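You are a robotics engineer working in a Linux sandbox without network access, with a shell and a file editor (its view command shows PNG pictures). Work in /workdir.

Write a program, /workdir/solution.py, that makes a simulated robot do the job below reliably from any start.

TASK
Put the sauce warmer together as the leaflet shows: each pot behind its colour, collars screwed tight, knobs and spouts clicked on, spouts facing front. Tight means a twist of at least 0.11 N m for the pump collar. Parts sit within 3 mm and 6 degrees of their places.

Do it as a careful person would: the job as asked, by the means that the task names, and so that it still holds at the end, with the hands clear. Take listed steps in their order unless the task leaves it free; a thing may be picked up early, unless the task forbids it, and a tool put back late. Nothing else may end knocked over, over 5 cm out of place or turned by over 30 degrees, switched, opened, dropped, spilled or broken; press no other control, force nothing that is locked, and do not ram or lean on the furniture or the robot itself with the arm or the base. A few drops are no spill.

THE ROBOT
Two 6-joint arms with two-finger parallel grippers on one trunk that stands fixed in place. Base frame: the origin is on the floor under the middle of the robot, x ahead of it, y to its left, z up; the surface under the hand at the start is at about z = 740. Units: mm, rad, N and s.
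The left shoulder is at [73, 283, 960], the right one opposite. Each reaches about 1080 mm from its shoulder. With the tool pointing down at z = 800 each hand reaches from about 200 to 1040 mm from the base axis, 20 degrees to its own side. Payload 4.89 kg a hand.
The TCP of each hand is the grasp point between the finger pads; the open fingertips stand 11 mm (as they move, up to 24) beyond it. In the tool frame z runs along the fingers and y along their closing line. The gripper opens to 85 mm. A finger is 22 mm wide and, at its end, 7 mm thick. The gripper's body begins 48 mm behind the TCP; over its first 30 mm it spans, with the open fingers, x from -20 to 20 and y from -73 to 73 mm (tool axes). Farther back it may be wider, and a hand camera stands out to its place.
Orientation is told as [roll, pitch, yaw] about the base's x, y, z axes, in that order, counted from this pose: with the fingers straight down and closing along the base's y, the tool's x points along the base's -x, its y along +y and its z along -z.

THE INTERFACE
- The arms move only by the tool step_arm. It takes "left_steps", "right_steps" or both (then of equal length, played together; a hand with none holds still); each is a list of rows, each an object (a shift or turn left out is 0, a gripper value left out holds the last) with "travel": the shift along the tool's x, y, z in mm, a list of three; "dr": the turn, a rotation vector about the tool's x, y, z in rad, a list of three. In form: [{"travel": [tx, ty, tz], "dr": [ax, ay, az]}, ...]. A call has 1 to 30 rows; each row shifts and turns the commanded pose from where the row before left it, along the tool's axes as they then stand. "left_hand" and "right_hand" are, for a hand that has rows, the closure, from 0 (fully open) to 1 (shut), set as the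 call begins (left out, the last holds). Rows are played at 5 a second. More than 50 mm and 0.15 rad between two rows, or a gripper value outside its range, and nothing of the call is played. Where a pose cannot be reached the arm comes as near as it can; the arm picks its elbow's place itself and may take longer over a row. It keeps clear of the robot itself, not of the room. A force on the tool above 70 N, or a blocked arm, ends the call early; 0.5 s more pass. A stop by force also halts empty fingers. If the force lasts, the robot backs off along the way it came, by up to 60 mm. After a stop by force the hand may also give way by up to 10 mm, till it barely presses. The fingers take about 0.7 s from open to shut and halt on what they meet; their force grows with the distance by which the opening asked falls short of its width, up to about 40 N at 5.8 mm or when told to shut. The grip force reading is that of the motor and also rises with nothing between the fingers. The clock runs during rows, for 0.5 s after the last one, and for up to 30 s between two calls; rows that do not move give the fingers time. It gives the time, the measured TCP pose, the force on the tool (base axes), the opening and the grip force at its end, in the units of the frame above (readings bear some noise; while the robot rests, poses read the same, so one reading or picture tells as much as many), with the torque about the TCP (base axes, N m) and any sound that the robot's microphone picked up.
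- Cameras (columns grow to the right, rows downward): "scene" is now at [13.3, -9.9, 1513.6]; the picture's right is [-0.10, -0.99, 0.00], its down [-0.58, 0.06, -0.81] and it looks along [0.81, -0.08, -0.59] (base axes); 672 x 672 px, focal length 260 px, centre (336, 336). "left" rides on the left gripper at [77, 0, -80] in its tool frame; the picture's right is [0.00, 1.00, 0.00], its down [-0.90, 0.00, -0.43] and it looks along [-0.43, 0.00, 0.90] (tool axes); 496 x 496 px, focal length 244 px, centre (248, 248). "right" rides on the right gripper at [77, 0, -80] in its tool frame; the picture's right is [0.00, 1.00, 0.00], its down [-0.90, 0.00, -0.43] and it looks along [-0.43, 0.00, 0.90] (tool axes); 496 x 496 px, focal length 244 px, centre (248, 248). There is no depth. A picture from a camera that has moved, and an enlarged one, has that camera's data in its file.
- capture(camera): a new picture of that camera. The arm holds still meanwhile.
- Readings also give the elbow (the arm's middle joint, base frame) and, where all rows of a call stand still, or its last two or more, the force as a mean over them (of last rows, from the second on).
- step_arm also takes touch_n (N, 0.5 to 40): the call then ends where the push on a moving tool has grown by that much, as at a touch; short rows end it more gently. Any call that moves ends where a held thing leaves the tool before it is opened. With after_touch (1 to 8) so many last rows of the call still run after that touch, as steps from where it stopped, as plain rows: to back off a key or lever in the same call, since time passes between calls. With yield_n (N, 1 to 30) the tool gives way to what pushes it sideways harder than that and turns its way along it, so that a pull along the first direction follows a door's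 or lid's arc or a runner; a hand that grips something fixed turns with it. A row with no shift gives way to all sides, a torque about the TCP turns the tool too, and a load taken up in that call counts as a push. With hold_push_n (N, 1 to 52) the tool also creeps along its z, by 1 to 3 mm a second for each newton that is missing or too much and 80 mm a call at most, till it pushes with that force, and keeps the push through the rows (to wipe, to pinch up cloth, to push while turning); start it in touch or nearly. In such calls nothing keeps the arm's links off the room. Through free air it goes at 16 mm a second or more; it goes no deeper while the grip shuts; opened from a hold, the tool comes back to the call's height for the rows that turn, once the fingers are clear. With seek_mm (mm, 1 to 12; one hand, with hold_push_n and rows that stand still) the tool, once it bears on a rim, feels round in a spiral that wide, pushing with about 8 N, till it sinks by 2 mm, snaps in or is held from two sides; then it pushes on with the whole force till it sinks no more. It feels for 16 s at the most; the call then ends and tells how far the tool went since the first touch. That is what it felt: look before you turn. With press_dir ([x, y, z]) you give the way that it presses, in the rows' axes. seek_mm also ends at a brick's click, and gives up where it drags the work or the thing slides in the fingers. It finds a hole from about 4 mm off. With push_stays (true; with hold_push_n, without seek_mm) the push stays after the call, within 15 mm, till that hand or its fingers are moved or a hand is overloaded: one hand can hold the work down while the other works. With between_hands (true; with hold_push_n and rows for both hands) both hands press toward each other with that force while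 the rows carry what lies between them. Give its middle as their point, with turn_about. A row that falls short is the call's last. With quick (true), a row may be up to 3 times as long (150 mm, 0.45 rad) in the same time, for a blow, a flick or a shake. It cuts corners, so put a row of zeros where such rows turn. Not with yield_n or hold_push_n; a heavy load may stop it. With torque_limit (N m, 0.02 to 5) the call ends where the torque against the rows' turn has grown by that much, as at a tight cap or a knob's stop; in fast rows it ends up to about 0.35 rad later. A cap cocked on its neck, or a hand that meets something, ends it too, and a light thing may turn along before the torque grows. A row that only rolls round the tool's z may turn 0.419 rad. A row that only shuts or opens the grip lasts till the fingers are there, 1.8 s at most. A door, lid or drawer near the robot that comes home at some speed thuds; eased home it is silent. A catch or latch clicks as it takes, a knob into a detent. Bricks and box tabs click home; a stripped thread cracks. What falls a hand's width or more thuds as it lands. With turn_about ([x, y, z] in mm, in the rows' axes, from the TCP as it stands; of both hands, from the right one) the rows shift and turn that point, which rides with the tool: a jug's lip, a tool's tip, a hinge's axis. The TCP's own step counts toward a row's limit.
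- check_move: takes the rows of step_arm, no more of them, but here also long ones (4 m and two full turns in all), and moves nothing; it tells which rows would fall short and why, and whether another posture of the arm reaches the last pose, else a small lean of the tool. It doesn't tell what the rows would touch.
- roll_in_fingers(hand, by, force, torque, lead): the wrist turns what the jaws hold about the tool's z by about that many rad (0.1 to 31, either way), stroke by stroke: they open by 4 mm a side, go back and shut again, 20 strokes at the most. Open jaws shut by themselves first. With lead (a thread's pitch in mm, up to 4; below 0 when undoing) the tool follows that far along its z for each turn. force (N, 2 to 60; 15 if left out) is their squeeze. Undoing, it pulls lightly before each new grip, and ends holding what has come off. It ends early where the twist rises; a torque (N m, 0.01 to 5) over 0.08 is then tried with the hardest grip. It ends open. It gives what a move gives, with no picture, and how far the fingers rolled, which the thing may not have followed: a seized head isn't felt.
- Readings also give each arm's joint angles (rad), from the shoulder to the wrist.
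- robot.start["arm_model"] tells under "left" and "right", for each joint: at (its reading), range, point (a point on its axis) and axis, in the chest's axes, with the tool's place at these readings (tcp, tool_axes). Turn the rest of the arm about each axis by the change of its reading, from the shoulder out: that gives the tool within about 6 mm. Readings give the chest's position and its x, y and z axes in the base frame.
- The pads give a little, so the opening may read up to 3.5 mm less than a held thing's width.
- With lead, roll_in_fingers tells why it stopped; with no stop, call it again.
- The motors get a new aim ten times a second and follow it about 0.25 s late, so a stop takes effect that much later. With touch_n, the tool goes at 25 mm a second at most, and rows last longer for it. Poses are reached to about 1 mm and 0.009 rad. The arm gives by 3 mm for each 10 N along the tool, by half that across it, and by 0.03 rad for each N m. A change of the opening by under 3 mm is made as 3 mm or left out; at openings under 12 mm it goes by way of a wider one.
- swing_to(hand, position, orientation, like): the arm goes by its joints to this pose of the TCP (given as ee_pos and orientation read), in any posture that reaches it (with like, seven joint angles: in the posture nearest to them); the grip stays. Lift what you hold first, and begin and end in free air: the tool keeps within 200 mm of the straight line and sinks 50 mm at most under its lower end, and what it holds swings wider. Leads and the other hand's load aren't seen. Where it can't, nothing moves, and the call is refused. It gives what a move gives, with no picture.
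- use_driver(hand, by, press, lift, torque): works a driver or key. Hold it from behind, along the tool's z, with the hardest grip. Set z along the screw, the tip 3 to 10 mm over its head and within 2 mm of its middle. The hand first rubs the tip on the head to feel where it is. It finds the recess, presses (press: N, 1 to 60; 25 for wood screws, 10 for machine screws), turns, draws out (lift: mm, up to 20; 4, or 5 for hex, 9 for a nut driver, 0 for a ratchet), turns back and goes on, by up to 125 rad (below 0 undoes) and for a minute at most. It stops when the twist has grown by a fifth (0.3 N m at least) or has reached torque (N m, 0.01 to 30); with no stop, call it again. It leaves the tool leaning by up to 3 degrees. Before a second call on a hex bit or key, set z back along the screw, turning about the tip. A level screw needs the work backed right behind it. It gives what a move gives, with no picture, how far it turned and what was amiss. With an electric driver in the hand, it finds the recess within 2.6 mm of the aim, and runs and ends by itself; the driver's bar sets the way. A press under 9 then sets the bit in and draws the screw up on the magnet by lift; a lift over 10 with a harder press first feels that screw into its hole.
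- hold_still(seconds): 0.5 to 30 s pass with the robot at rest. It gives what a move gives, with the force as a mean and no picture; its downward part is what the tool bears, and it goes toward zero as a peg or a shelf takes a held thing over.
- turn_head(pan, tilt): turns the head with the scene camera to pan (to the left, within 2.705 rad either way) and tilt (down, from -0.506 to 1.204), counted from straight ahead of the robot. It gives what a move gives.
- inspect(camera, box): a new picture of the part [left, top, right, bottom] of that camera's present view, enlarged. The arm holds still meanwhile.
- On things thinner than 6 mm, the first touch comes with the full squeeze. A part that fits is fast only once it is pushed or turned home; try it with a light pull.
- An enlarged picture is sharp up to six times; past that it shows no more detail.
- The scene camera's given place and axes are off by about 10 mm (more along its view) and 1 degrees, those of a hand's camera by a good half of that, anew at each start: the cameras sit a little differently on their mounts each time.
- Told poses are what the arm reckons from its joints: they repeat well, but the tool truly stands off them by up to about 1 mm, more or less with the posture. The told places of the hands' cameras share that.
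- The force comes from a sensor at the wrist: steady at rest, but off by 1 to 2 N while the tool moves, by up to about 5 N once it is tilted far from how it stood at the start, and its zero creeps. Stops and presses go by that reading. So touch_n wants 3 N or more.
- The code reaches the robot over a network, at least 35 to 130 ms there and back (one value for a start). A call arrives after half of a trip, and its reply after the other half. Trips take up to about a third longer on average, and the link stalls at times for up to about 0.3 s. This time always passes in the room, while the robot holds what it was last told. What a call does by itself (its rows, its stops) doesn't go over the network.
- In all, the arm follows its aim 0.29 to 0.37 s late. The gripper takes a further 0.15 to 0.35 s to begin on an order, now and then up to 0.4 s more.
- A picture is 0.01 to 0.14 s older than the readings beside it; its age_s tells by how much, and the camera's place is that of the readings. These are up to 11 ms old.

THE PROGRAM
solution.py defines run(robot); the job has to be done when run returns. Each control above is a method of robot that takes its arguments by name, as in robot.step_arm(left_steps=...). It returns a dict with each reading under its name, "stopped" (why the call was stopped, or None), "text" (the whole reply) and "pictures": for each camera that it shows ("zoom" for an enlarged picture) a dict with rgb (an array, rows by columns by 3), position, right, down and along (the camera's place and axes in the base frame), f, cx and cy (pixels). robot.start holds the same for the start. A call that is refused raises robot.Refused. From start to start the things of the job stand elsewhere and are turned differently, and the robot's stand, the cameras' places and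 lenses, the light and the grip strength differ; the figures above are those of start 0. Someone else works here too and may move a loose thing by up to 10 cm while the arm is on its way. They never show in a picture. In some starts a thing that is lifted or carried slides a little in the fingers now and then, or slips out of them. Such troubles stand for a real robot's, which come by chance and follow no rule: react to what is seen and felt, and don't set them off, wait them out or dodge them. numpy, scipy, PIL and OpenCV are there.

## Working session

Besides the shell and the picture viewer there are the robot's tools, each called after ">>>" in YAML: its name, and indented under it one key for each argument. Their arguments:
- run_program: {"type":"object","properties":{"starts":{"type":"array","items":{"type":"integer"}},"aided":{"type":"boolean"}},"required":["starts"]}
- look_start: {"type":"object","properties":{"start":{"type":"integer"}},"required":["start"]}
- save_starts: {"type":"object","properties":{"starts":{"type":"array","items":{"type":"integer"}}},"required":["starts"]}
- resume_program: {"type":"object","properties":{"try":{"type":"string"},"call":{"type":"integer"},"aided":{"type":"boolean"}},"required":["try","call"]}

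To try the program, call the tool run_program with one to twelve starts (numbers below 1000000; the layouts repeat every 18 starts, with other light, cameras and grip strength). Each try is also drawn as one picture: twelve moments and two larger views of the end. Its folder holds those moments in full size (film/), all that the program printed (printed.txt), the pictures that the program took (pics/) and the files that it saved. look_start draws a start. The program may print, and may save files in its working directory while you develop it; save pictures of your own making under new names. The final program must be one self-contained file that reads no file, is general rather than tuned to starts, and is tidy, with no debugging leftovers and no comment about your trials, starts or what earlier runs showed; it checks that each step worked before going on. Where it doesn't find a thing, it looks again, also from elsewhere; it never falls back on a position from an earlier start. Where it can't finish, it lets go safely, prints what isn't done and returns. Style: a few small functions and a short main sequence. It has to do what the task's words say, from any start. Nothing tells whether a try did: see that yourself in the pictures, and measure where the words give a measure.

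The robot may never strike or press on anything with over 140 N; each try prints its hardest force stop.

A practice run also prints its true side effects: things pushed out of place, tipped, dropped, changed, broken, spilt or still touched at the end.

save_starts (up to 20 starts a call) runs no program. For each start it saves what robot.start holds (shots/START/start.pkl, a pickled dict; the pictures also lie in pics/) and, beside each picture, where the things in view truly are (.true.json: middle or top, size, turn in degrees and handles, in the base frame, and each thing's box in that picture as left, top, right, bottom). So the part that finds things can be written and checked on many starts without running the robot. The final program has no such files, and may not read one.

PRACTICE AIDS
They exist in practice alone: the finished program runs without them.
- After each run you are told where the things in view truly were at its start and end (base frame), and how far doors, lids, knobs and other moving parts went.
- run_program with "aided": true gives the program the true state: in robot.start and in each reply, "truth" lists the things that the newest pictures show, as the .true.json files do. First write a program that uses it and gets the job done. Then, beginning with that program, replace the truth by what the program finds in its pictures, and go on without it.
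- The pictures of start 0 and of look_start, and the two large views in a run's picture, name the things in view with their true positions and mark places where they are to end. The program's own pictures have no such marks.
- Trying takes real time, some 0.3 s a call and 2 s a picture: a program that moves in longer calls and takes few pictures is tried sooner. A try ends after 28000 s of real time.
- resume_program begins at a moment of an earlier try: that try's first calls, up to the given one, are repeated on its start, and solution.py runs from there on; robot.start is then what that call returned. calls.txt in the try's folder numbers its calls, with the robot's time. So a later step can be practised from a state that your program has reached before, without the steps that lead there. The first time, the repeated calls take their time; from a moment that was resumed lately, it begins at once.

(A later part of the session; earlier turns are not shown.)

>>> run_program:
  starts: [27,35,36,37,38,39,40,41]
  aided: true

```text
start 27: the program crashed; ended at 2901 s after 1140 calls; force stops 0; side effects: warmer spout on the floor; picture: runs/024_start27/film.png
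truly, at the start (base frame, mm): sauce warmer housing middle [876.0, 48.0, 780.0], turned -76.0 degrees; brown sauce pot middle [916.0, -160.0, 790.0], turned -93.0 degrees; pump body middle [946.0, 426.0, 801.0], turned 91.0 degrees; pump spring middle [698.0, 53.0, 775.0], turned 171.0 degrees; plunger middle [840.0, 304.0, 786.0], turned -87.0 degrees; orange sauce pot middle [978.0, 291.0, 790.0], turned -84.0 degrees; pump body middle [993.0, -316.0, 801.0], turned 87.0 degrees; pump spring middle [735.0, -409.0, 775.0], turned 117.0 degrees; plunger middle [770.0, -242.0, 786.0], turned -89.0 degrees; pump collar middle [705.0, 124.0, 748.0], turned -180.0 degrees; spout middle [812.0, 354.0, 785.0], turned -87.0 degrees; pump knob middle [684.0, 189.0, 753.0], turned -134.0 degrees; pump collar middle [702.0, -53.0, 748.0], turned -72.0 degrees; spout middle [745.0, -294.0, 785.0], turned -89.0 degrees; pump knob middle [694.0, -139.0, 753.0], turned -95.0 degrees; draining block middle [770.0, -242.0, 768.0], turned -89.0 degrees
truly, at the end (base frame, mm): sauce warmer housing middle [876.0, 48.0, 780.0], turned -76.0 degrees; brown sauce pot middle [863.0, 106.0, 802.0], turned -83.0 degrees; pump body middle [864.0, 107.0, 819.0], turned -79.0 degrees; pump spring middle [864.0, 108.0, 797.0], turned 177.0 degrees; plunger middle [863.0, 107.0, 874.0], turned -79.0 degrees; orange sauce pot middle [892.0, -10.0, 802.0], turned -94.0 degrees; pump body middle [893.0, -10.0, 819.0], turned -76.0 degrees; plunger middle [893.0, -9.0, 874.0], turned -60.0 degrees; pump collar middle [864.0, 107.0, 876.0], turned -165.0 degrees; spout middle [304.0, -39.0, 8.0], turned -28.0 degrees; pump knob middle [684.0, 189.0, 753.0], turned -134.0 degrees; pump collar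 middle [893.0, -10.0, 876.0], turned -74.0 degrees; spout middle [805.0, 94.0, 878.0], turned -77.0 degrees; pump knob middle [694.0, -139.0, 753.0], turned -95.0 degrees; leaflet middle [1108.0, -4.0, 873.0], turned -85.0 degrees; draining block middle [770.0, -242.0, 768.0], turned -89.0 degrees
Trouble with the left pump body: the fingers do not hold the pump body.
Trouble with the right pump body: the pump body is not where it was.
Trouble with the left spring: the fingers do not hold the spring.
Trouble with the left collar: the fingers do not hold the collar.
Trouble with the right collar: the fingers do not hold the collar.
Trouble with the left spout: the fingers do not hold the spout.
Trouble with the left spout: no hand can bring the spout to its place.
Trouble with the left spout: the spout is not where it was.
Trouble with the left spout: no hand can bring the spout to its place.
Trouble with the right spout: a spout is nowhere to be seen.
time cap

start 35: the program crashed; ended at 2914 s after 1110 calls; force stops 0; side effects: warmer spout on the floor; picture: runs/024_start35/film.png
truly, at the start (base frame, mm): sauce warmer housing middle [857.0, 148.0, 780.0], turned -94.0 degrees; brown sauce pot middle [889.0, -77.0, 790.0], turned -119.0 degrees; pump body middle [892.0, 563.0, 801.0], turned 60.0 degrees; plunger middle [841.0, 387.0, 786.0], turned -90.0 degrees; orange sauce pot middle [932.0, 355.0, 790.0], turned -90.0 degrees; pump body middle [936.0, -276.0, 801.0], turned -81.0 degrees; pump spring middle [1017.0, -78.0, 775.0], turned -44.0 degrees; plunger middle [764.0, -145.0, 786.0], turned -102.0 degrees; pump collar middle [691.0, 165.0, 748.0], turned -75.0 degrees; spout middle [816.0, 439.0, 785.0], turned -90.0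 degrees; pump knob middle [718.0, 279.0, 753.0], turned -116.0 degrees; pump collar middle [690.0, 64.0, 748.0], turned -76.0 degrees; spout middle [728.0, -190.0, 785.0], turned -102.0 degrees; pump knob middle [689.0, -6.0, 753.0], turned -77.0 degrees; draining block middle [764.0, -145.0, 768.0], turned -102.0 degrees; draining block middle [841.0, 387.0, 768.0], turned -90.0 degrees
truly, at the end (base frame, mm): sauce warmer housing middle [857.0, 148.0, 780.0], turned -94.0 degrees; brown sauce pot middle [862.0, 207.0, 802.0], turned -103.0 degrees; pump body middle [863.0, 207.0, 819.0], turned -94.0 degrees; plunger middle [862.0, 207.0, 874.0], turned -108.0 degrees; orange sauce pot middle [853.0, 88.0, 802.0], turned -82.0 degrees; pump body middle [854.0, 87.0, 819.0], turned -94.0 degrees; pump spring middle [862.0, 206.0, 797.0], turned -6.0 degrees; pump collar middle [863.0, 207.0, 876.0], turned -78.0 degrees; spout middle [833.0, 389.0, 8.0], turned -128.0 degrees; pump knob middle [718.0, 279.0, 753.0], turned -116.0 degrees; pump collar middle [854.0, 87.0, 876.0], turned -96.0 degrees; spout middle [803.0, 211.0, 878.0], turned -94.0 degrees; pump knob middle [689.0, -6.0, 753.0], turned -77.0 degrees; draining block middle [841.0, 387.0, 768.0], turned -91.0 degrees; lid middle [1157.0, 560.0, 860.0], turned -79.0 degrees; custard powder tin middle [1157.0, 560.0, 803.0], turned -79.0 degrees
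Trouble with the left pump body: the fingers do not hold the pump body.
Trouble with the right plunger: the fingers do not hold the plunger.
Trouble with the right collar: the collar is not where it was.
Trouble with the right collar: the fingers do not hold the collar.
Trouble with the right spout: the fingers do not hold the spout.
Trouble with the right spout: a spout is nowhere to be seen.
Trouble with the right spout: a spout is nowhere to be seen.
Trouble with the right spout: the spout is not where it was.
Trouble with the right spout: a spout is nowhere to be seen.
Trouble with the right spout: no hand can bring the spout to its place.
time cap

start 36: the program crashed; ended at 1449 s after 799 calls; force stops 0; side effects: none; picture: runs/024_start36/film.png
truly, at the start (base frame, mm): sauce warmer housing middle [811.0, 67.0, 780.0], turned -93.0 degrees; brown sauce pot middle [838.0, -174.0, 790.0], turned -8.0 degrees; pump body middle [955.0, 479.0, 801.0], turned -169.0 degrees; pump spring middle [782.0, 273.0, 775.0], turned 81.0 degrees; plunger middle [729.0, 293.0, 786.0], turned -93.0 degrees; orange sauce pot middle [895.0, 273.0, 790.0], turned -92.0 degrees; pump body middle [987.0, -325.0, 801.0], turned -73.0 degrees; pump spring middle [825.0, -324.0, 775.0], turned 171.0 degrees; plunger middle [732.0, -180.0, 786.0], turned -100.0 degrees; pump collar middle [692.0, 165.0, 748.0], turned -90.0 degrees; spout middle [706.0, 346.0, 785.0], turned -93.0 degrees; pump knob middle [628.0, 160.0, 753.0], turned -137.0 degrees; pump collar middle [644.0, 38.0, 748.0], turned -68.0 degrees; spout middle [698.0, -227.0, 785.0], turned -100.0 degrees; pump knob middle [695.0, -46.0, 753.0], turned -79.0 degrees; draining block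 middle [732.0, -180.0, 768.0], turned -100.0 degrees
truly, at the end (base frame, mm): sauce warmer housing middle [811.0, 67.0, 780.0], turned -93.0 degrees; brown sauce pot middle [815.0, 126.0, 802.0], turned 4.0 degrees; pump body middle [814.0, 125.0, 819.0], turned -94.0 degrees; pump spring middle [814.0, 126.0, 797.0], turned 106.0 degrees; plunger middle [814.0, 126.0, 874.0], turned -108.0 degrees; orange sauce pot middle [808.0, 7.0, 802.0], turned -130.0 degrees; pump body middle [807.0, 7.0, 819.0], turned -92.0 degrees; pump spring middle [808.0, 8.0, 797.0], turned 178.0 degrees; plunger middle [807.0, 8.0, 874.0], turned 76.0 degrees; pump collar middle [807.0, 7.0, 876.0], turned -74.0 degrees; spout middle [719.0, 374.0, 748.0], turned 135.0 degrees; pump knob middle [628.0, 160.0, 753.0], turned -137.0 degrees; pump collar middle [814.0, 125.0, 876.0], turned -58.0 degrees; spout middle [698.0, -226.0, 785.0], turned -100.0 degrees; pump knob middle [695.0, -46.0, 753.0], turned -79.0 degrees; draining block middle [729.0, 292.0, 768.0], turned -93.0 degrees
Trouble with the left pot: the fingers do not hold the pot.
Trouble with the right pot: the pot is not where it was.
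Trouble with the left pump body: the fingers do not hold the pump body.
Trouble with the right pump body: the fingers do not hold the pump body.
Trouble with the left spring: the fingers do not hold the spring.
Trouble with the right plunger: the fingers do not hold the plunger.
Trouble with the right plunger: the arm did not get where it was sent.
Trouble with the right plunger: the arm did not get where it was sent.
Trouble with the left collar: the fingers do not hold the collar.
Trouble with the right collar: the fingers do not hold the collar.
Trouble with the left spout: the fingers do not hold the spout.
Trouble with the left spout: no hand can bring the spout to its place.
Trouble with the left spout: no hand can bring the spout to its place.
Traceback (most recent call last):
  File "solution.py", line 1645, in run
    try: _run(Spy(robot))
         ~~~~^^^^^^^^^^^^
  File "solution.py", line 1526, in run
    persist(bench, f"the {well.name} {step.shape.name}", install, step, well)
    ~~~~~~~^^^^^^^^^^^^^^^^^^^^^^^^^^^^^^^^^^^^^^^^^^^^^^^^^^^^^^^^^^^^^^^^^^
  File "solution.py", line 1512, in persist
    review(bench)
    ~~~~~~^^^^^^^
  File "solution.py", line 1616, in review
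    if DBG['reviews'] > DBG.get('most', 7): raise SystemError('enough')
                                            ^^^^^^^^^^^^^^^^^^^^^^^^^^^
SystemError: enough

start 37: the program ran to its end; ended at 2527 s after 1171 calls; force stops 0; side effects: none; picture: runs/024_start37/film.png
truly, at the start (base frame, mm): sauce warmer housing middle [867.0, 182.0, 780.0], turned -103.0 degrees; brown sauce pot middle [858.0, -41.0, 790.0], turned -93.0 degrees; pump body middle [778.0, 619.0, 801.0], turned 167.0 degrees; pump spring middle [724.0, 163.0, 775.0], turned 110.0 degrees; plunger middle [757.0, 430.0, 786.0], turned -84.0 degrees; orange sauce pot middle [870.0, 441.0, 790.0], turned -73.0 degrees; pump body middle [867.0, -175.0, 801.0], turned -1.0 degrees; pump spring middle [637.0, 127.0, 775.0], turned 64.0 degrees; plunger middle [736.0, -99.0, 786.0], turned -84.0 degrees; pump collar middle [673.0, 278.0, 748.0], turned 54.0 degrees; spout middle [726.0, 479.0, 785.0], turned -84.0 degrees; pump knob middle [649.0, 365.0, 753.0], turned -113.0 degrees; pump collar middle [641.0, 192.0, 748.0], turned -123.0 degrees; spout middle [716.0, -154.0, 785.0], turned -84.0 degrees; pump knob middle [641.0, -6.0, 753.0], turned -20.0 degrees; draining block middle [757.0, 430.0, 768.0], turned -84.0 degrees
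truly, at the end (base frame, mm): sauce warmer housing middle [867.0, 181.0, 780.0], turned -103.0 degrees; brown sauce pot middle [881.0, 239.0, 802.0], turned -92.0 degrees; pump body middle [882.0, 239.0, 819.0], turned -102.0 degrees; pump spring middle [882.0, 241.0, 797.0], turned 77.0 degrees; plunger middle [855.0, 123.0, 874.0], turned -122.0 degrees; orange sauce pot middle [854.0, 122.0, 802.0], turned -103.0 degrees; pump body middle [855.0, 122.0, 819.0], turned -103.0 degrees; pump spring middle [854.0, 122.0, 797.0], turned -43.0 degrees; plunger middle [882.0, 240.0, 874.0], turned -57.0 degrees; pump collar middle [882.0, 239.0, 876.0], turned 56.0 degrees; spout middle [824.0, 252.0, 878.0], turned -103.0 degrees; pump knob middle [855.0, 123.0, 918.0], turned 50.0 degrees; pump collar middle [855.0, 122.0, 876.0], turned -135.0 degrees; spout middle [797.0, 136.0, 878.0], turned -103.0 degrees; pump knob middle [882.0, 240.0, 918.0], turned -1.0 degrees
Trouble with the left pot: the fingers do not hold the pot.
Trouble with the right pot: the fingers do not hold the pot.
Trouble with the left pump body: the pump body is not where it was.
Trouble with the left spring: the fingers do not hold the spring.
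Trouble with the right spring: the spring is not where it was.
Trouble with the left plunger: the fingers do not hold the plunger.
Trouble with the right plunger: the fingers do not hold the plunger.
Trouble with the left spout: the fingers do not hold the spout.
Trouble with the right spout: no hand can bring the spout to its place.
Trouble with the right spout: no hand can bring the spout to its place.
Trouble with the right spout: the fingers do not hold the spout.
Trouble with the left knob: the fingers do not hold the knob.

start 38: the program ran to its end; ended at 1931 s after 893 calls; force stops 0; side effects: none; picture: runs/024_start38/film.png
truly, at the start (base frame, mm): sauce warmer housing middle [808.0, 70.0, 780.0], turned -89.0 degrees; brown sauce pot middle [894.0, -138.0, 790.0], turned -91.0 degrees; pump body middle [890.0, 508.0, 801.0], turned 148.0 degrees; pump spring middle [696.0, 259.0, 775.0], turned 17.0 degrees; plunger middle [775.0, 321.0, 786.0], turned -72.0 degrees; orange sauce pot middle [900.0, 326.0, 790.0], turned -98.0 degrees; pump body middle [968.0, -256.0, 801.0], turned 172.0 degrees; pump spring middle [612.0, -82.0, 775.0], turned -117.0 degrees; plunger middle [746.0, -159.0, 786.0], turned -97.0 degrees; pump collar middle [701.0, 74.0, 748.0], turned -93.0 degrees; spout middle [735.0, 363.0, 785.0], turned -72.0 degrees; pump knob middle [633.0, 205.0, 753.0], turned 11.0 degrees; pump collar middle [648.0, 4.0, 748.0], turned -100.0 degrees; spout middle [715.0, -208.0, 785.0], turned -97.0 degrees; pump knob middle [671.0, -63.0, 753.0], turned -119.0 degrees; draining block middle [746.0, -159.0, 768.0], turned -97.0 degrees
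truly, at the end (base frame, mm): sauce warmer housing middle [808.0, 70.0, 780.0], turned -89.0 degrees; brown sauce pot middle [808.0, 129.0, 802.0], turned -111.0 degrees; pump body middle [809.0, 128.0, 819.0], turned -90.0 degrees; pump spring middle [809.0, 129.0, 797.0], turned 25.0 degrees; plunger middle [809.0, 128.0, 874.0], turned 174.0 degrees; orange sauce pot middle [809.0, 9.0, 802.0], turned -130.0 degrees; pump body middle [810.0, 9.0, 819.0], turned -89.0 degrees; pump spring middle [810.0, 9.0, 797.0], turned 95.0 degrees; plunger middle [810.0, 8.0, 874.0], turned -90.0 degrees; pump collar middle [810.0, 9.0, 876.0], turned -122.0 degrees; spout middle [750.0, 8.0, 878.0], turned -90.0 degrees; pump knob middle [809.0, 128.0, 918.0], turned 12.0 degrees; pump collar middle [809.0, 128.0, 876.0], turned -99.0 degrees; spout middle [749.0, 128.0, 878.0], turned -90.0 degrees; pump knob middle [810.0, 8.0, 918.0], turned -113.0 degrees
Trouble with the left spring: the fingers do not hold the spring.
Trouble with the right spring: the fingers do not hold the spring.
Trouble with the left plunger: the fingers do not hold the plunger.
Trouble with the left spout: the fingers do not hold the spout.
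Trouble with the right spout: the fingers do not hold the spout.
Trouble with the right spout: the arm did not get where it was sent.
Trouble with the left knob: the fingers do not hold the knob.
Trouble with the right knob: the fingers do not hold the knob.

start 39: the program ran to its end; ended at 793 s after 509 calls; force stops 0; side effects: none; picture: runs/024_start39/film.png
truly, at the start (base frame, mm): sauce warmer housing middle [861.0, 172.0, 780.0], turned -79.0 degrees; brown sauce pot middle [877.0, -53.0, 790.0], turned 67.0 degrees; pump body middle [907.0, 559.0, 801.0], turned 152.0 degrees; pump spring middle [617.0, 431.0, 775.0], turned -72.0 degrees; plunger middle [794.0, 466.0, 786.0], turned -88.0 degrees; orange sauce pot middle [902.0, 378.0, 790.0], turned -93.0 degrees; pump body middle [746.0, -262.0, 801.0], turned -121.0 degrees; pump spring middle [681.0, -150.0, 775.0], turned 23.0 degrees; plunger middle [756.0, -61.0, 786.0], turned -97.0 degrees; pump collar middle [654.0, 201.0, 748.0], turned -117.0 degrees; spout middle [766.0, 517.0, 785.0], turned -88.0 degrees; pump knob middle [636.0, 262.0, 753.0], turned -80.0 degrees; pump collar middle [633.0, 78.0, 748.0], turned 24.0 degrees; spout middle [724.0, -109.0, 785.0], turned -97.0 degrees; pump knob middle [655.0, 5.0, 753.0], turned -60.0 degrees; draining block middle [756.0, -61.0, 768.0], turned -97.0 degrees
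truly, at the end (base frame, mm): sauce warmer housing middle [861.0, 172.0, 780.0], turned -79.0 degrees; brown sauce pot middle [849.0, 231.0, 802.0], turned 8.0 degrees; pump body middle [850.0, 231.0, 819.0], turned -78.0 degrees; pump spring middle [873.0, 115.0, 797.0], turned -112.0 degrees; plunger middle [850.0, 230.0, 874.0], turned -102.0 degrees; orange sauce pot middle [873.0, 114.0, 802.0], turned -59.0 degrees; pump body middle [873.0, 114.0, 819.0], turned -77.0 degrees; plunger middle [979.0, -27.0, 749.0], turned -116.0 degrees; pump collar middle [654.0, 201.0, 748.0], turned -117.0 degrees; spout middle [766.0, 517.0, 785.0], turned -88.0 degrees; pump knob middle [636.0, 262.0, 753.0], turned -80.0 degrees; pump collar middle [633.0, 78.0, 748.0], turned 24.0 degrees; spout middle [724.0, -109.0, 785.0], turned -97.0 degrees; pump knob middle [655.0, 5.0, 753.0], turned -60.0 degrees
Trouble with the left pot: the fingers do not hold the pot.
Trouble with the right pot: the fingers do not hold the pot.
Trouble with the left plunger: the fingers do not hold the plunger.
Trouble with the right plunger: the fingers do not hold the plunger.
Trouble with the right plunger: no hand can bring the plunger to its place.
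Trouble with the right plunger: no hand can bring the plunger to its place.
Trouble with the right plunger: no hand can bring the plunger to its place.
Trouble with the right plunger: no hand can bring the plunger to its place.
Trouble with the right plunger: no hand can bring the plunger to its place.
Trouble with the right plunger: no hand can bring the plunger to its place.
Trouble with the right plunger: no hand can bring the plunger to its place.
Not done: the right plunger and all that follows.

start 40: the program ran to its end; ended at 2467 s after 1044 calls; force stops 0; side effects: warmer spout on the floor; picture: runs/024_start40/film.png
truly, at the start (base frame, mm): sauce warmer housing middle [804.0, 62.0, 780.0], turned -87.0 degrees; brown sauce pot middle [882.0, -134.0, 790.0], turned -82.0 degrees; pump body middle [844.0, 465.0, 801.0], turned -55.0 degrees; pump spring middle [936.0, 145.0, 775.0], turned -168.0 degrees; plunger middle [731.0, 310.0, 786.0], turned -83.0 degrees; orange sauce pot middle [892.0, 264.0, 790.0], turned -110.0 degrees; pump body middle [886.0, -303.0, 801.0], turned 85.0 degrees; pump spring middle [909.0, -412.0, 775.0], turned 102.0 degrees; plunger middle [783.0, -252.0, 786.0], turned -89.0 degrees; pump collar middle [671.0, 149.0, 748.0], turned -85.0 degrees; spout middle [699.0, 359.0, 785.0], turned -83.0 degrees; pump knob middle [645.0, 211.0, 753.0], turned -74.0 degrees; pump collar middle [658.0, -59.0, 748.0], turned -85.0 degrees; spout middle [758.0, -305.0, 785.0], turned -89.0 degrees; pump knob middle [632.0, 16.0, 753.0], turned 143.0 degrees; draining block middle [783.0, -252.0, 768.0], turned -89.0 degrees
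truly, at the end (base frame, mm): sauce warmer housing middle [804.0, 62.0, 780.0], turned -87.0 degrees; brown sauce pot middle [802.0, 123.0, 802.0], turned -78.0 degrees; pump body middle [802.0, 124.0, 819.0], turned -83.0 degrees; pump spring middle [807.0, 4.0, 797.0], turned -155.0 degrees; plunger middle [802.0, 124.0, 874.0], turned -82.0 degrees; orange sauce pot middle [807.0, 3.0, 802.0], turned -122.0 degrees; pump body middle [807.0, 3.0, 819.0], turned -87.0 degrees; plunger middle [807.0, 4.0, 874.0], turned -157.0 degrees; pump collar middle [802.0, 124.0, 876.0], turned -76.0 degrees; spout middle [743.0, 119.0, 878.0], turned -88.0 degrees; pump knob middle [645.0, 211.0, 753.0], turned -74.0 degrees; pump collar middle [807.0, 3.0, 876.0], turned -82.0 degrees; pump knob middle [632.0, 16.0, 753.0], turned 143.0 degrees
Trouble with the right pump body: the fingers do not hold the pump body.
Trouble with the right spring: the spring is not where it was.
Trouble with the left plunger: the fingers do not hold the plunger.
Trouble with the right plunger: the fingers do not hold the plunger.
Trouble with the left collar: the fingers do not hold the collar.
Trouble with the right spout: the fingers do not hold the spout.
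Trouble with the right spout: the spout is not where it was.
Trouble with the right spout: the spout is not where it was.
Trouble with the right spout: the spout is not where it was.
Trouble with the right spout: no hand can bring the spout to its place.
Trouble with the right spout: no hand can bring the spout to its place.
Trouble with the right spout: a spout is nowhere to be seen.
Trouble with the right spout: a spout is nowhere to be seen.
Not done: the right spout and all that follows.

start 41: the program ran to its end; ended at 1564 s after 778 calls; force stops 0; side effects: none; picture: runs/024_start41/film.png
truly, at the start (base frame, mm): sauce warmer housing middle [822.0, 74.0, 780.0], turned -84.0 degrees; brown sauce pot middle [834.0, -163.0, 790.0], turned -82.0 degrees; pump body middle [930.0, 479.0, 801.0], turned 6.0 degrees; pump spring middle [640.0, 46.0, 775.0], turned -142.0 degrees; plunger middle [775.0, 388.0, 786.0], turned -88.0 degrees; orange sauce pot middle [884.0, 344.0, 790.0], turned -80.0 degrees; pump body middle [979.0, -290.0, 801.0], turned -53.0 degrees; pump spring middle [780.0, -274.0, 775.0], turned -154.0 degrees; plunger middle [726.0, -201.0, 786.0], turned -93.0 degrees; pump collar middle [673.0, 102.0, 748.0], turned -100.0 degrees; spout middle [747.0, 439.0, 785.0], turned -88.0 degrees; pump knob middle [627.0, 213.0, 753.0], turned -99.0 degrees; pump collar middle [698.0, 18.0, 748.0], turned -79.0 degrees; spout middle [697.0, -251.0, 785.0], turned -93.0 degrees; pump knob middle [692.0, -80.0, 753.0], turned -95.0 degrees; draining block middle [726.0, -201.0, 768.0], turned -93.0 degrees
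truly, at the end (base frame, mm): sauce warmer housing middle [822.0, 74.0, 780.0], turned -84.0 degrees; brown sauce pot middle [816.0, 132.0, 802.0], turned -62.0 degrees; pump body middle [817.0, 132.0, 819.0], turned -83.0 degrees; pump spring middle [816.0, 132.0, 797.0], turned -119.0 degrees; orange sauce pot middle [829.0, 13.0, 802.0], turned -132.0 degrees; pump body middle [830.0, 12.0, 819.0], turned -83.0 degrees; pump spring middle [830.0, 11.0, 797.0], turned -127.0 degrees; plunger middle [830.0, 12.0, 874.0], turned -68.0 degrees; pump collar middle [830.0, 12.0, 876.0], turned -93.0 degrees; spout middle [757.0, 125.0, 878.0], turned -84.0 degrees; pump knob middle [817.0, 132.0, 918.0], turned -92.0 degrees; pump collar middle [817.0, 132.0, 876.0], turned -88.0 degrees; spout middle [770.0, 5.0, 878.0], turned -83.0 degrees; pump knob middle [830.0, 12.0, 918.0], turned -86.0 degrees
Trouble with the left pump body: the fingers do not hold the pump body.
Trouble with the right pump body: the fingers do not hold the pump body.
Trouble with the left collar: the fingers do not hold the collar.
Trouble with the left spout: the fingers do not hold the spout.
Trouble with the right spout: the fingers do not hold the spout.
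Trouble with the right spout: a spout is nowhere to be seen.
Trouble with the right spout: no hand can bring the spout to its place.
```

```bash
cd /workdir && wc -l src/*.py && ls runs | tail -12 && cat dev/lg.sh && cat dev/x_drop.py
```

```text
   89 src/a_head.py
  152 src/b_shapes.py
  272 src/c_vision.py
  132 src/d_arm.py
  196 src/e_plan.py
  323 src/f_survey.py
  370 src/g_work.py
 1534 total
023_start31
023_start32
023_start33
023_start34
024_start27
024_start35
024_start36
024_start37
024_start38
024_start39
024_start40
024_start41
#!/bin/bash
# lg.sh run from to  : log lines with call numbers in [from,to]
awk -v a=$2 -v b=$3 '{n=substr($1,2)+0} n>=a && n<=b' /workdir/runs/$1/log.txt | sed -e 's/moved \[[^]]*\] //' -e 's/|[0-9]*\] */] /' -e 's/refit //' -e 's/pump //' -e 's/  | T / T/' -e 's/, /,/g' -e 's/stopped in row \([0-9]*\) ([a-z ]*):/row\1/' -e 's/the torque grew by the amount asked/TORQUE/' | cut -c1-${4:-190}
RNG = np.random.default_rng(); DBG['most'] = 12; DBG['tried'] = set(); DBG['cap'] = 2900
ODDS = {POT: 0.1, BODY: 0.15, SPRING: 0.3, PLUNGER: 0.25, COLLAR: 0.2, SPOUT: 0.5, KNOB: 0.25}
def drop(arm):
    log('  DROP', arm.held.shape.name, pz(arm.held.pose)); w = arm.opening
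    arm.move(arm.pose @ frame((RNG.uniform(-s, s), RNG.uniform(-s, s), -4)) if (s := DBG['shake']) else arm.pose, stride=8, **{arm.name + '_hand': float(1 - (w + 8) / 85)})
    arm.grip(0); arm.check_grip()
_line_up = line_up
def line_up(bench, arm, well, doubt):
    step = arm.plan.step; shape = step.shape; fresh = (shape, well.name) not in DBG['tried']; DBG['tried'].add((shape, well.name))
    if fresh and RNG.random() < ODDS[shape]:
        DBG['shake'] = 6
        if shape is not BODY and RNG.random() < (0.9 if shape in (PLUNGER, KNOB) else 0.5):
            way = route(arm, arm.carrying(raised(entry(well, step), HOVER) @ frame(turn=arm.plan.spin * UP)), bench.things)
            arm.go(*way[:int(RNG.integers(1, 6))])
        drop(arm)
    start = _line_up(bench, arm, well, doubt)
    if fresh and RNG.random() < 0.2:
        DBG['shake'] = 0
        arm.go(arm.carrying(raised(start, RNG.choice([25, 12, 5]))), stride=12); drop(arm)
    return start
_aim = aim_spout
def aim_spout(bench, well):
    if ('aim', well.name) not in DBG['tried'] and RNG.random() < 0.4:
        DBG['tried'].add(('aim', well.name)); log('  SKEW')
        stroke(bench, well, COLLAR, 112, RNG.choice([-0.13, 0.13])) ; s = well.parts[SPOUT]; b = well.parts[BODY]
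        s.pose = upright(*apply(b.pose, (NIPPLE, 0, 99)), yaw_of(b.pose))
    _aim(bench, well)
```

```bash
cd /workdir && cat src/g_work.py
```

```text
# ---------------------------------------------------------------- fetching the parts

def confirm(bench, view, part):
    """Brings the part's pose up to date; a loose one that the picture does not show is forgotten."""
    if not refit([view], part):
        if part not in bench.seated:
            bench.forget(part)
        raise Trouble(f"the {part.shape.name} is not where it was")


def see_nipple(bench, body):
    """Finds out which way the pump body is turned."""
    view = bench.look(bench.visit(body.middle + 30 * UP, 200), body)
    confirm(bench, view, body)
    body.pose = orient(view, body.pose)
    confirm(bench, view, body)


def fit_held(views, arm):
    """The quality and pose of the best fit to the held part, which may have slid or swung between the pads."""
    fits = []
    for slide, swing in product((0, 4, 8, 13), (0, 0.12, -0.12, 0.25, -0.25)):
        if len(views) > 1 or not fits:
            guess = raised(arm.pose @ frame((-15 * swing, 0, 0), (0, swing, 0)) @ arm.hold, -slide)
            fits.append(fit(views, arm.held.shape, guess, (2, 2, 3, 0.04, 0.04, 0.08), 2.5))
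    return max(fits, key=lambda hit: first(hit) - 0.004 * np.linalg.norm(hit[1][:3, 3] - arm.held.place))


def see_held(bench, arm, doubt=False):
    """Measures how the part lies in the fingers; in doubt the other hand looks too. Gives the cameras used."""
    part, cameras = arm.held, [arm]
    views = [bench.look(arm, part, margin=12)]
    quality, pose = fit_held(views, arm)
    if doubt or quality < 0.75 or apart(pose, part.pose) > 2:
        cameras.append(bench.flank(arm))
        quality, pose = fit_held(views + [bench.look(cameras[1], part, margin=15)], arm)
    if quality < 0.8 * GOOD:
        raise Trouble(f"the {part.shape.name} is not as it should be in the fingers")
    part.pose = pose
    arm.take(part)
    return cameras


def pick_up(bench, plan):
    arm, part = plan.arm, plan.part
    fingertips = apply(part.pose @ plan.grasp, [(x, 0, fingertip(plan.step.width)) for x in (-11, 11)])
    clear = (part.cloud @ plan.way).max() - (fingertips @ plan.way).min() + 14
    arm.grip(plan.step.gape)
    bench.travel(arm, raised(shifted(part.pose @ plan.grasp, clear * plan.way), 60))
    for _ in range(2):
        confirm(bench, bench.look(arm, part, margin=20), part)
        arm.go(shifted(part.pose @ plan.grasp, clear * plan.way), stride=25)
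    if arm.feel(part.pose @ plan.grasp) and arm.pose[2, 3] > (part.pose @ plan.grasp)[2, 3] + 2.5:
        bench.forget(part)
        raise Trouble(f"the fingers met something beside the {part.shape.name}")
    arm.plan = plan
    arm.take(part)
    arm.grip(0)
    arm.check_grip()
    arm.go(raised(arm.pose, 30), stride=12)


def rests(bench, part):
    """Free poses for a part, each with its drawback: standing (a spout in a block's hole), or else on its side."""
    def distance(pose):
        return max(apart(pose, frame(arm.shoulder)) for arm in bench.arms)

    others = bench.besides(part)
    relief = Relief(others, int(np.abs(part.shape.cloud[:, :2]).max()) + 25)
    free = [(-distance(place), place) for place in bench.places if relief.headroom(place[None, :3, 3]) > -1]
    stands = [place @ frame(turn=yaw * UP) for _, place in distinct(free, 60)[:8] for yaw in ANY[::2]]
    empty = [block for block in bench.loose(BLOCK) if sum(apart(block.pose, other.pose) < 20 for other in others) == 1]
    holes = [(z / 8, block.pose @ upright(0, 0, z, yaw))
             for block, z, yaw in product(empty, (9, 19, 23, 27, 31), ANY) if abs(np.sin(yaw)) < 0.8]
    poses = holes if part.shape is SPOUT else [(0, pose) for pose in stands]
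    lean, toward = lean_of(part.pose), np.arctan2(part.pose[1, 2], part.pose[0, 2])
    for yaw in toward + np.array(ANY[::3 if lean > 2.95 else 24]):
        tipped = part.shape.lying(frame(turn=(np.pi / 2 - lean) * np.array([-np.sin(yaw), np.cos(yaw), 0])) @ part.pose)
        poses += [(np.random.uniform(6, 7) + 4 * abs(pose[0, 2]), pose) for pose in (stand @ tipped for stand in stands)]
    return [(drawback + max(0, distance(pose) - 880) / 50, pose) for drawback, pose in poses]


def set_down(bench, arm):
    """Leaves the held part in a free place, and looks how it has come to rest."""
    part, plan = arm.held, replace(arm.plan, grasp=inv(arm.hold))
    rest = plan_rest(plan, Room(bench.besides(part), ()), rests(bench, part))[1]
    if rest is None:
        raise Trouble(f"there is no place for the {part.shape.name}")
    bench.travel(arm, arm.carrying(raised(rest, 40)))
    with suppress(Trouble):
        see_held(bench, arm)
    bench.park(but=arm)
    holders = [block for block in bench.loose(BLOCK) if apart(block.pose, rest) < 1]
    for block in holders:
        refit([bench.look(arm, block)], block)
        rest[:2, 3] = block.place[:2]
    arm.go(arm.carrying(raised(rest, 12)), stride=12)
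    arm.feel(arm.carrying(raised(rest, -3)), 3)
    arm.release(plan.step.gape)
    arm.go(raised(arm.pose, 50) if plan.step is STEPS[part.shape] else arm.pose @ frame((0, 0, -45)), stride=15)
    part.pose, part.well = rest, None
    bench.forget(part)
    see_around(bench, part.shape, part.middle)


def unlikeness(bench, pot, well):
    """How far the pot's colour is from that of the well's label."""
    label = apply(bench.housing.pose, [(-69, well.y + y, z) for y in (-30, 0, 30) for z in (35, 57)])
    rim = apply(pot.pose, circle(43, 100))
    view = bench.head.look(np.vstack([label, rim]))
    return np.square(colour_at(view, label) - colour_at(view, rim)).sum()


def choose(bench, step, well):
    """Plans which loose part goes into this well, leaving a fitting one for the other."""
    wells = [well] + [other for other in bench.wells if other is not well and step.shape not in other.parts]
    if len(bench.loose(step.shape)) < (len(wells) if step.shape is POT else 1):
        raise Trouble(f"a {step.shape.name} is nowhere to be seen")

    def transfer(part, into):
        goal = raised(entry(into, step), -step.depth)
        return plan_transfer(bench.arms, bench.things, part, goal, into.parts.values())

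    def cost(plans):
        if step.shape is POT and len(wells) > 1:
            bench.park()
            return sum(unlikeness(bench, plan.part, into) for plan, into in zip(plans, wells))
        return sum(min(plan.cost, 100) for plan in plans)

    return min((list(map(transfer, parts, wells)) for parts in permutations(bench.loose(step.shape))), key=cost)[0]


def fetch(bench, step, well):
    """Takes a part for this well; one that cannot be brought there as it lies is first set down elsewhere."""
    for _ in range(4):
        plan = choose(bench, step, well)
        if step.shape is BODY and lean_of(plan.part.pose) < 0.6:
            see_nipple(bench, plan.part)
            plan = choose(bench, step, well)
        if np.isfinite(plan.cost):
            return pick_up(bench, plan)
        rescue = plan_rescue(bench.arms, Room(bench.besides(plan.part), ()), plan.part, rests(bench, plan.part))
        if rescue is None:
            break
        pick_up(bench, rescue)
        set_down(bench, rescue.arm)
    if plan.part in bench.things:
        bench.forget(plan.part)
    raise Trouble(f"no hand can bring the {step.shape.name} to its place")


# ---------------------------------------------------------------- fitting the parts

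def see_pump(bench, cameras, well, *shapes):
    """Brings these parts of the well up to date."""
    parts = [well.parts[shape] for shape in shapes]
    views = [bench.look(camera, *parts) for camera in cameras + [bench.head] * (HOUSING in shapes)]
    for part in parts:
        if not refit(views, part):
            raise Trouble(f"the {well.name} {part.shape.name} is not where it should be")


def line_up(bench, arm, well, doubt):
    """Holds the part over its place, and gives the pose in which it meets it."""
    step, spin = arm.plan.step, frame(turn=arm.plan.spin * UP)
    aside = frame((0, 18 * arm.sign * (step.shape is SPOUT), HOVER))    # the spout would hide the nipple
    bench.travel(arm, arm.carrying(entry(well, step) @ aside @ spin))
    cameras = see_held(bench, arm, doubt)
    see_pump(bench, cameras, well, *{PLUNGER: (BODY, PLUNGER)}.get(step.into, (step.into,)))
    return entry(well, step) @ spin


def lower(arm, start, end):
    """Brings the held part down from start to end, and tells whether it got there."""
    part, step = arm.held, arm.plan.step
    arm.go(arm.carrying(raised(start, 12)), stride=12)
    arm.go(arm.carrying(raised(start, 5)), stride=12)
    arm.heard = ""
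    arm.feel(arm.carrying(raised(end, -2 * bool(step.push))))
    arm.check_grip()
    if start[2, 3] - part.place[2] < 4 and step.shape in (SPOUT, KNOB):
        arm.seek()
        arm.check_grip()
    if start[2, 3] - part.place[2] > 4 and step.push:
        arm.press(step.push, part.place[2] - end[2, 3])
    part.clicked = "snap" in arm.heard
    return part.clicked or (step.shape is not SPOUT and part.place[2] - end[2, 3] < 2.5)


def put_in(bench, arm, well):
    """Puts the held part in its place. A miss is tried again nearer and farther, which a picture shows least well."""
    part, step = arm.held, arm.plan.step
    part.well = well
    for misses, offset in enumerate((0, 0, -2, 2)):
        start = line_up(bench, arm, well, doubt=misses > 0)
        start = shifted(start, offset * unit((start - arm.camera)[:3, 3] * (1, 1, 0)))
        end = raised(start, -step.depth)
        if step.shape is COLLAR:
            end[:2, 3] += (well.parts[BODY].place - entry(well, step)[:3, 3])[:2]
        if lower(arm, start, end):
            break
        arm.go(arm.carrying(raised(start, HOVER)), stride=10)
    else:
        raise Trouble(f"the {step.shape.name} does not go in")
    arm.release(step.gape)
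    part.pose = raised(end, -step.sinks)
    well.parts[step.shape] = part
    arm.go(raised(arm.pose, 60), stride=20)
    if step.shape is not SPRING and not refit([bench.look(arm, part)], part):
        bench.forget(well.parts.pop(step.shape))
        raise Trouble(f"the {step.shape.name} is not seen in its place")


def press_knob(bench, well):
    """Presses the knob home with the shut fingers."""
    knob, room = well.parts[KNOB], Room(bench.things, well.parts.values())
    poses = [(arm, tool_pose(knob.place + 45 * UP, arm.heading(knob.place), tilt, 0) @ frame((-min(9, 60 * tilt), 0, 0)))
             for arm, tilt in product(bench.arms, TILTS)]
    arm, pose = min(poses, key=lambda pair: room.cost(*pair, hand_shape(0, 1), 40))
    arm.grip(0)
    bench.travel(arm, pose)
    arm.heard = ""
    arm.press(32, 22)
    knob.clicked = "snap" in arm.heard
    arm.go(raised(arm.pose, 50), stride=15)
    if not knob.clicked:
        raise Trouble("the knob does not click")


def lay_hold(bench, well, arm, part, grasp):
    """Closes the fingers on a seated part."""
    step = STEPS[part.shape]
    arm.grip(step.gape)
    bench.travel(arm, raised(part.pose @ grasp, 45))
    see_pump(bench, [arm], well, *{BODY, part.shape})
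    if arm.feel(upright(*part.place, yaw_of(part.pose)) @ grasp):
        raise Trouble(f"the fingers met something beside the {part.shape.name}")
    arm.grip(0)
    if abs(arm.opening - step.width) > 3:
        raise Trouble(f"the fingers do not hold the {part.shape.name}")


def stroke(bench, well, shape, low, by, pace=0.14, push=0, limit=0.3):
    """Turns a seated part by up to this angle, and gives the twist that the hand met."""
    part, step, body = well.parts[shape], STEPS[shape], well.parts[BODY]
    part.pose = upright(*part.place, yaw_of(part.pose))
    arm, grasp, angle = plan_stroke(bench.arms, bench.things, well.parts.values(), part, low + body.place[2] - part.place[2], by)
    lay_hold(bench, well, arm, part, grasp)
    up, before, options = arm.pose[2, :3], facing(arm.pose), {}
    if push:
        options = {"hold_push_n": push, "press_dir": (-up).tolist()}
        arm.play([{}] * 3, **options)
    count, rest = int(np.ceil(abs(angle) / pace)), arm.twist
    pivot = apply(inv(arm.pose), np.r_[part.place[:2], arm.pose[2, 3]])
    stopped = arm.play([{"dr": (up * angle / count).tolist()}] * count, turn_about=pivot.tolist(), torque_limit=limit, **options)
    angle, twist = facing(arm.pose) - before, limit if stopped else abs(arm.twist - rest)
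    arm.release(step.gape)
    if push:
        part.pose[2, 3] = max(part.place[2] + angle / np.pi, body.place[2] + 110)
    else:
        body.pose = spun(body.pose, body.place, angle)
    arm.go(raised(arm.pose, 50), stride=20)
    return twist


def face_front(bench, well, shape, low):
    """Turns the pump, held by this part, until its nipple faces the front."""
    for _ in range(8):
        see_nipple(bench, well.parts[BODY])
        off = wrap(yaw_of(bench.housing.pose) - yaw_of(well.parts[BODY].pose))
        if abs(off) < 0.03:
            return
        stroke(bench, well, shape, low, off)
    raise Trouble("the pump does not turn to the front")


def tighten(bench, well):
    """Runs the collar down, then turns it tight while the push keeps the pump from turning along."""
    collar, body = well.parts[COLLAR], well.parts[BODY]
    for _ in range(18):
        if (stroke(bench, well, COLLAR, 117, -5, push=8, limit=0.085) >= 0.085
                and stroke(bench, well, COLLAR, 112, -0.6, 0.03, push=17, limit=0.23) > 0.16
                and collar.place[2] - body.place[2] < 113):
            return
    raise Trouble("the collar does not get tight")


def aim_spout(bench, well):
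    """Checks the pump's top, and moves the spout until it and the nipple under it face the front."""
    spout, body = well.parts[SPOUT], well.parts[BODY]
    for _ in range(4):
        see_pump(bench, [bench.visit(spout.place, 230)], well, BODY, SPOUT, *{KNOB} & set(well.parts))
        front = upright(*body.place[:2], spout.place[2], yaw_of(bench.housing.pose)) @ frame((NIPPLE, 0, 0))
        if apart(front, spout.pose) < 2 and abs(wrap(yaw_of(front) - yaw_of(spout.pose))) < 0.06:
            return
        plan = plan_transfer(bench.arms, bench.things, spout, front, well.parts.values())
        if np.isinf(plan.cost):
            break
        lay_hold(bench, well, plan.arm, spout, plan.grasp)
        plan.arm.move(front @ inv(upright(*spout.place, yaw_of(spout.pose))) @ plan.arm.pose, stride=1)
        spout.pose = front
        plan.arm.release(plan.step.gape)
        plan.arm.go(raised(plan.arm.pose, 50), stride=20)
    raise Trouble("the spout does not turn to the front")


def install(bench, step, well):
    if step.shape not in well.parts:
        if not bench.carrier:
            fetch(bench, step, well)
        put_in(bench, bench.carrier, well)
    if step.shape is BODY:
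        face_front(bench, well, BODY, 101.5)
    if step.shape is COLLAR:
        tighten(bench, well)
        face_front(bench, well, COLLAR, 112)
    if step.shape is KNOB and not well.parts[KNOB].clicked:
        press_knob(bench, well)
    if SPOUT in well.parts:
        aim_spout(bench, well)


# ---------------------------------------------------------------- the job

def back_off(bench):
    """Takes the hands off the work."""
    for arm in bench.arms:
        try:
            arm.check_grip()
        except Trouble:
            bench.forget(arm.held)
            arm.held = None
        if apart(arm.pose, arm.home) > 20:
            if not arm.held:
                arm.release(max(arm.opening, min(arm.opening + 16, 54)))
            arm.move(raised(arm.pose, 40), stride=12)


def persist(bench, name, action, *details):
    """Does the action. After a trouble it looks at everything again, every other time with a new grip, and starts anew."""
    for tries in range(8):
        try:
            if tries:
                back_off(bench)
            if tries and action is not survey:
                review(bench)
            if bench.carrier and (tries % 2 == 0 or bench.carrier.plan.spin is None):
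                set_down(bench, bench.carrier)
            return action(bench, *details)
        except Trouble as trouble:
            print(f"Trouble with {name}: {trouble}.")
    raise Trouble(f"Not done: {name} and all that follows.")


def run(robot):
    bench = Bench(robot)
    try:
        persist(bench, "the first look round", survey)
        for step, well in product(STEPS.values(), bench.wells):
            persist(bench, f"the {well.name} {step.shape.name}", install, step, well)
    except Trouble as trouble:
        print(trouble)
        with suppress(Trouble):
            back_off(bench)
            if bench.carrier:
                set_down(bench, bench.carrier)
    with suppress(Trouble):
        bench.park()
```

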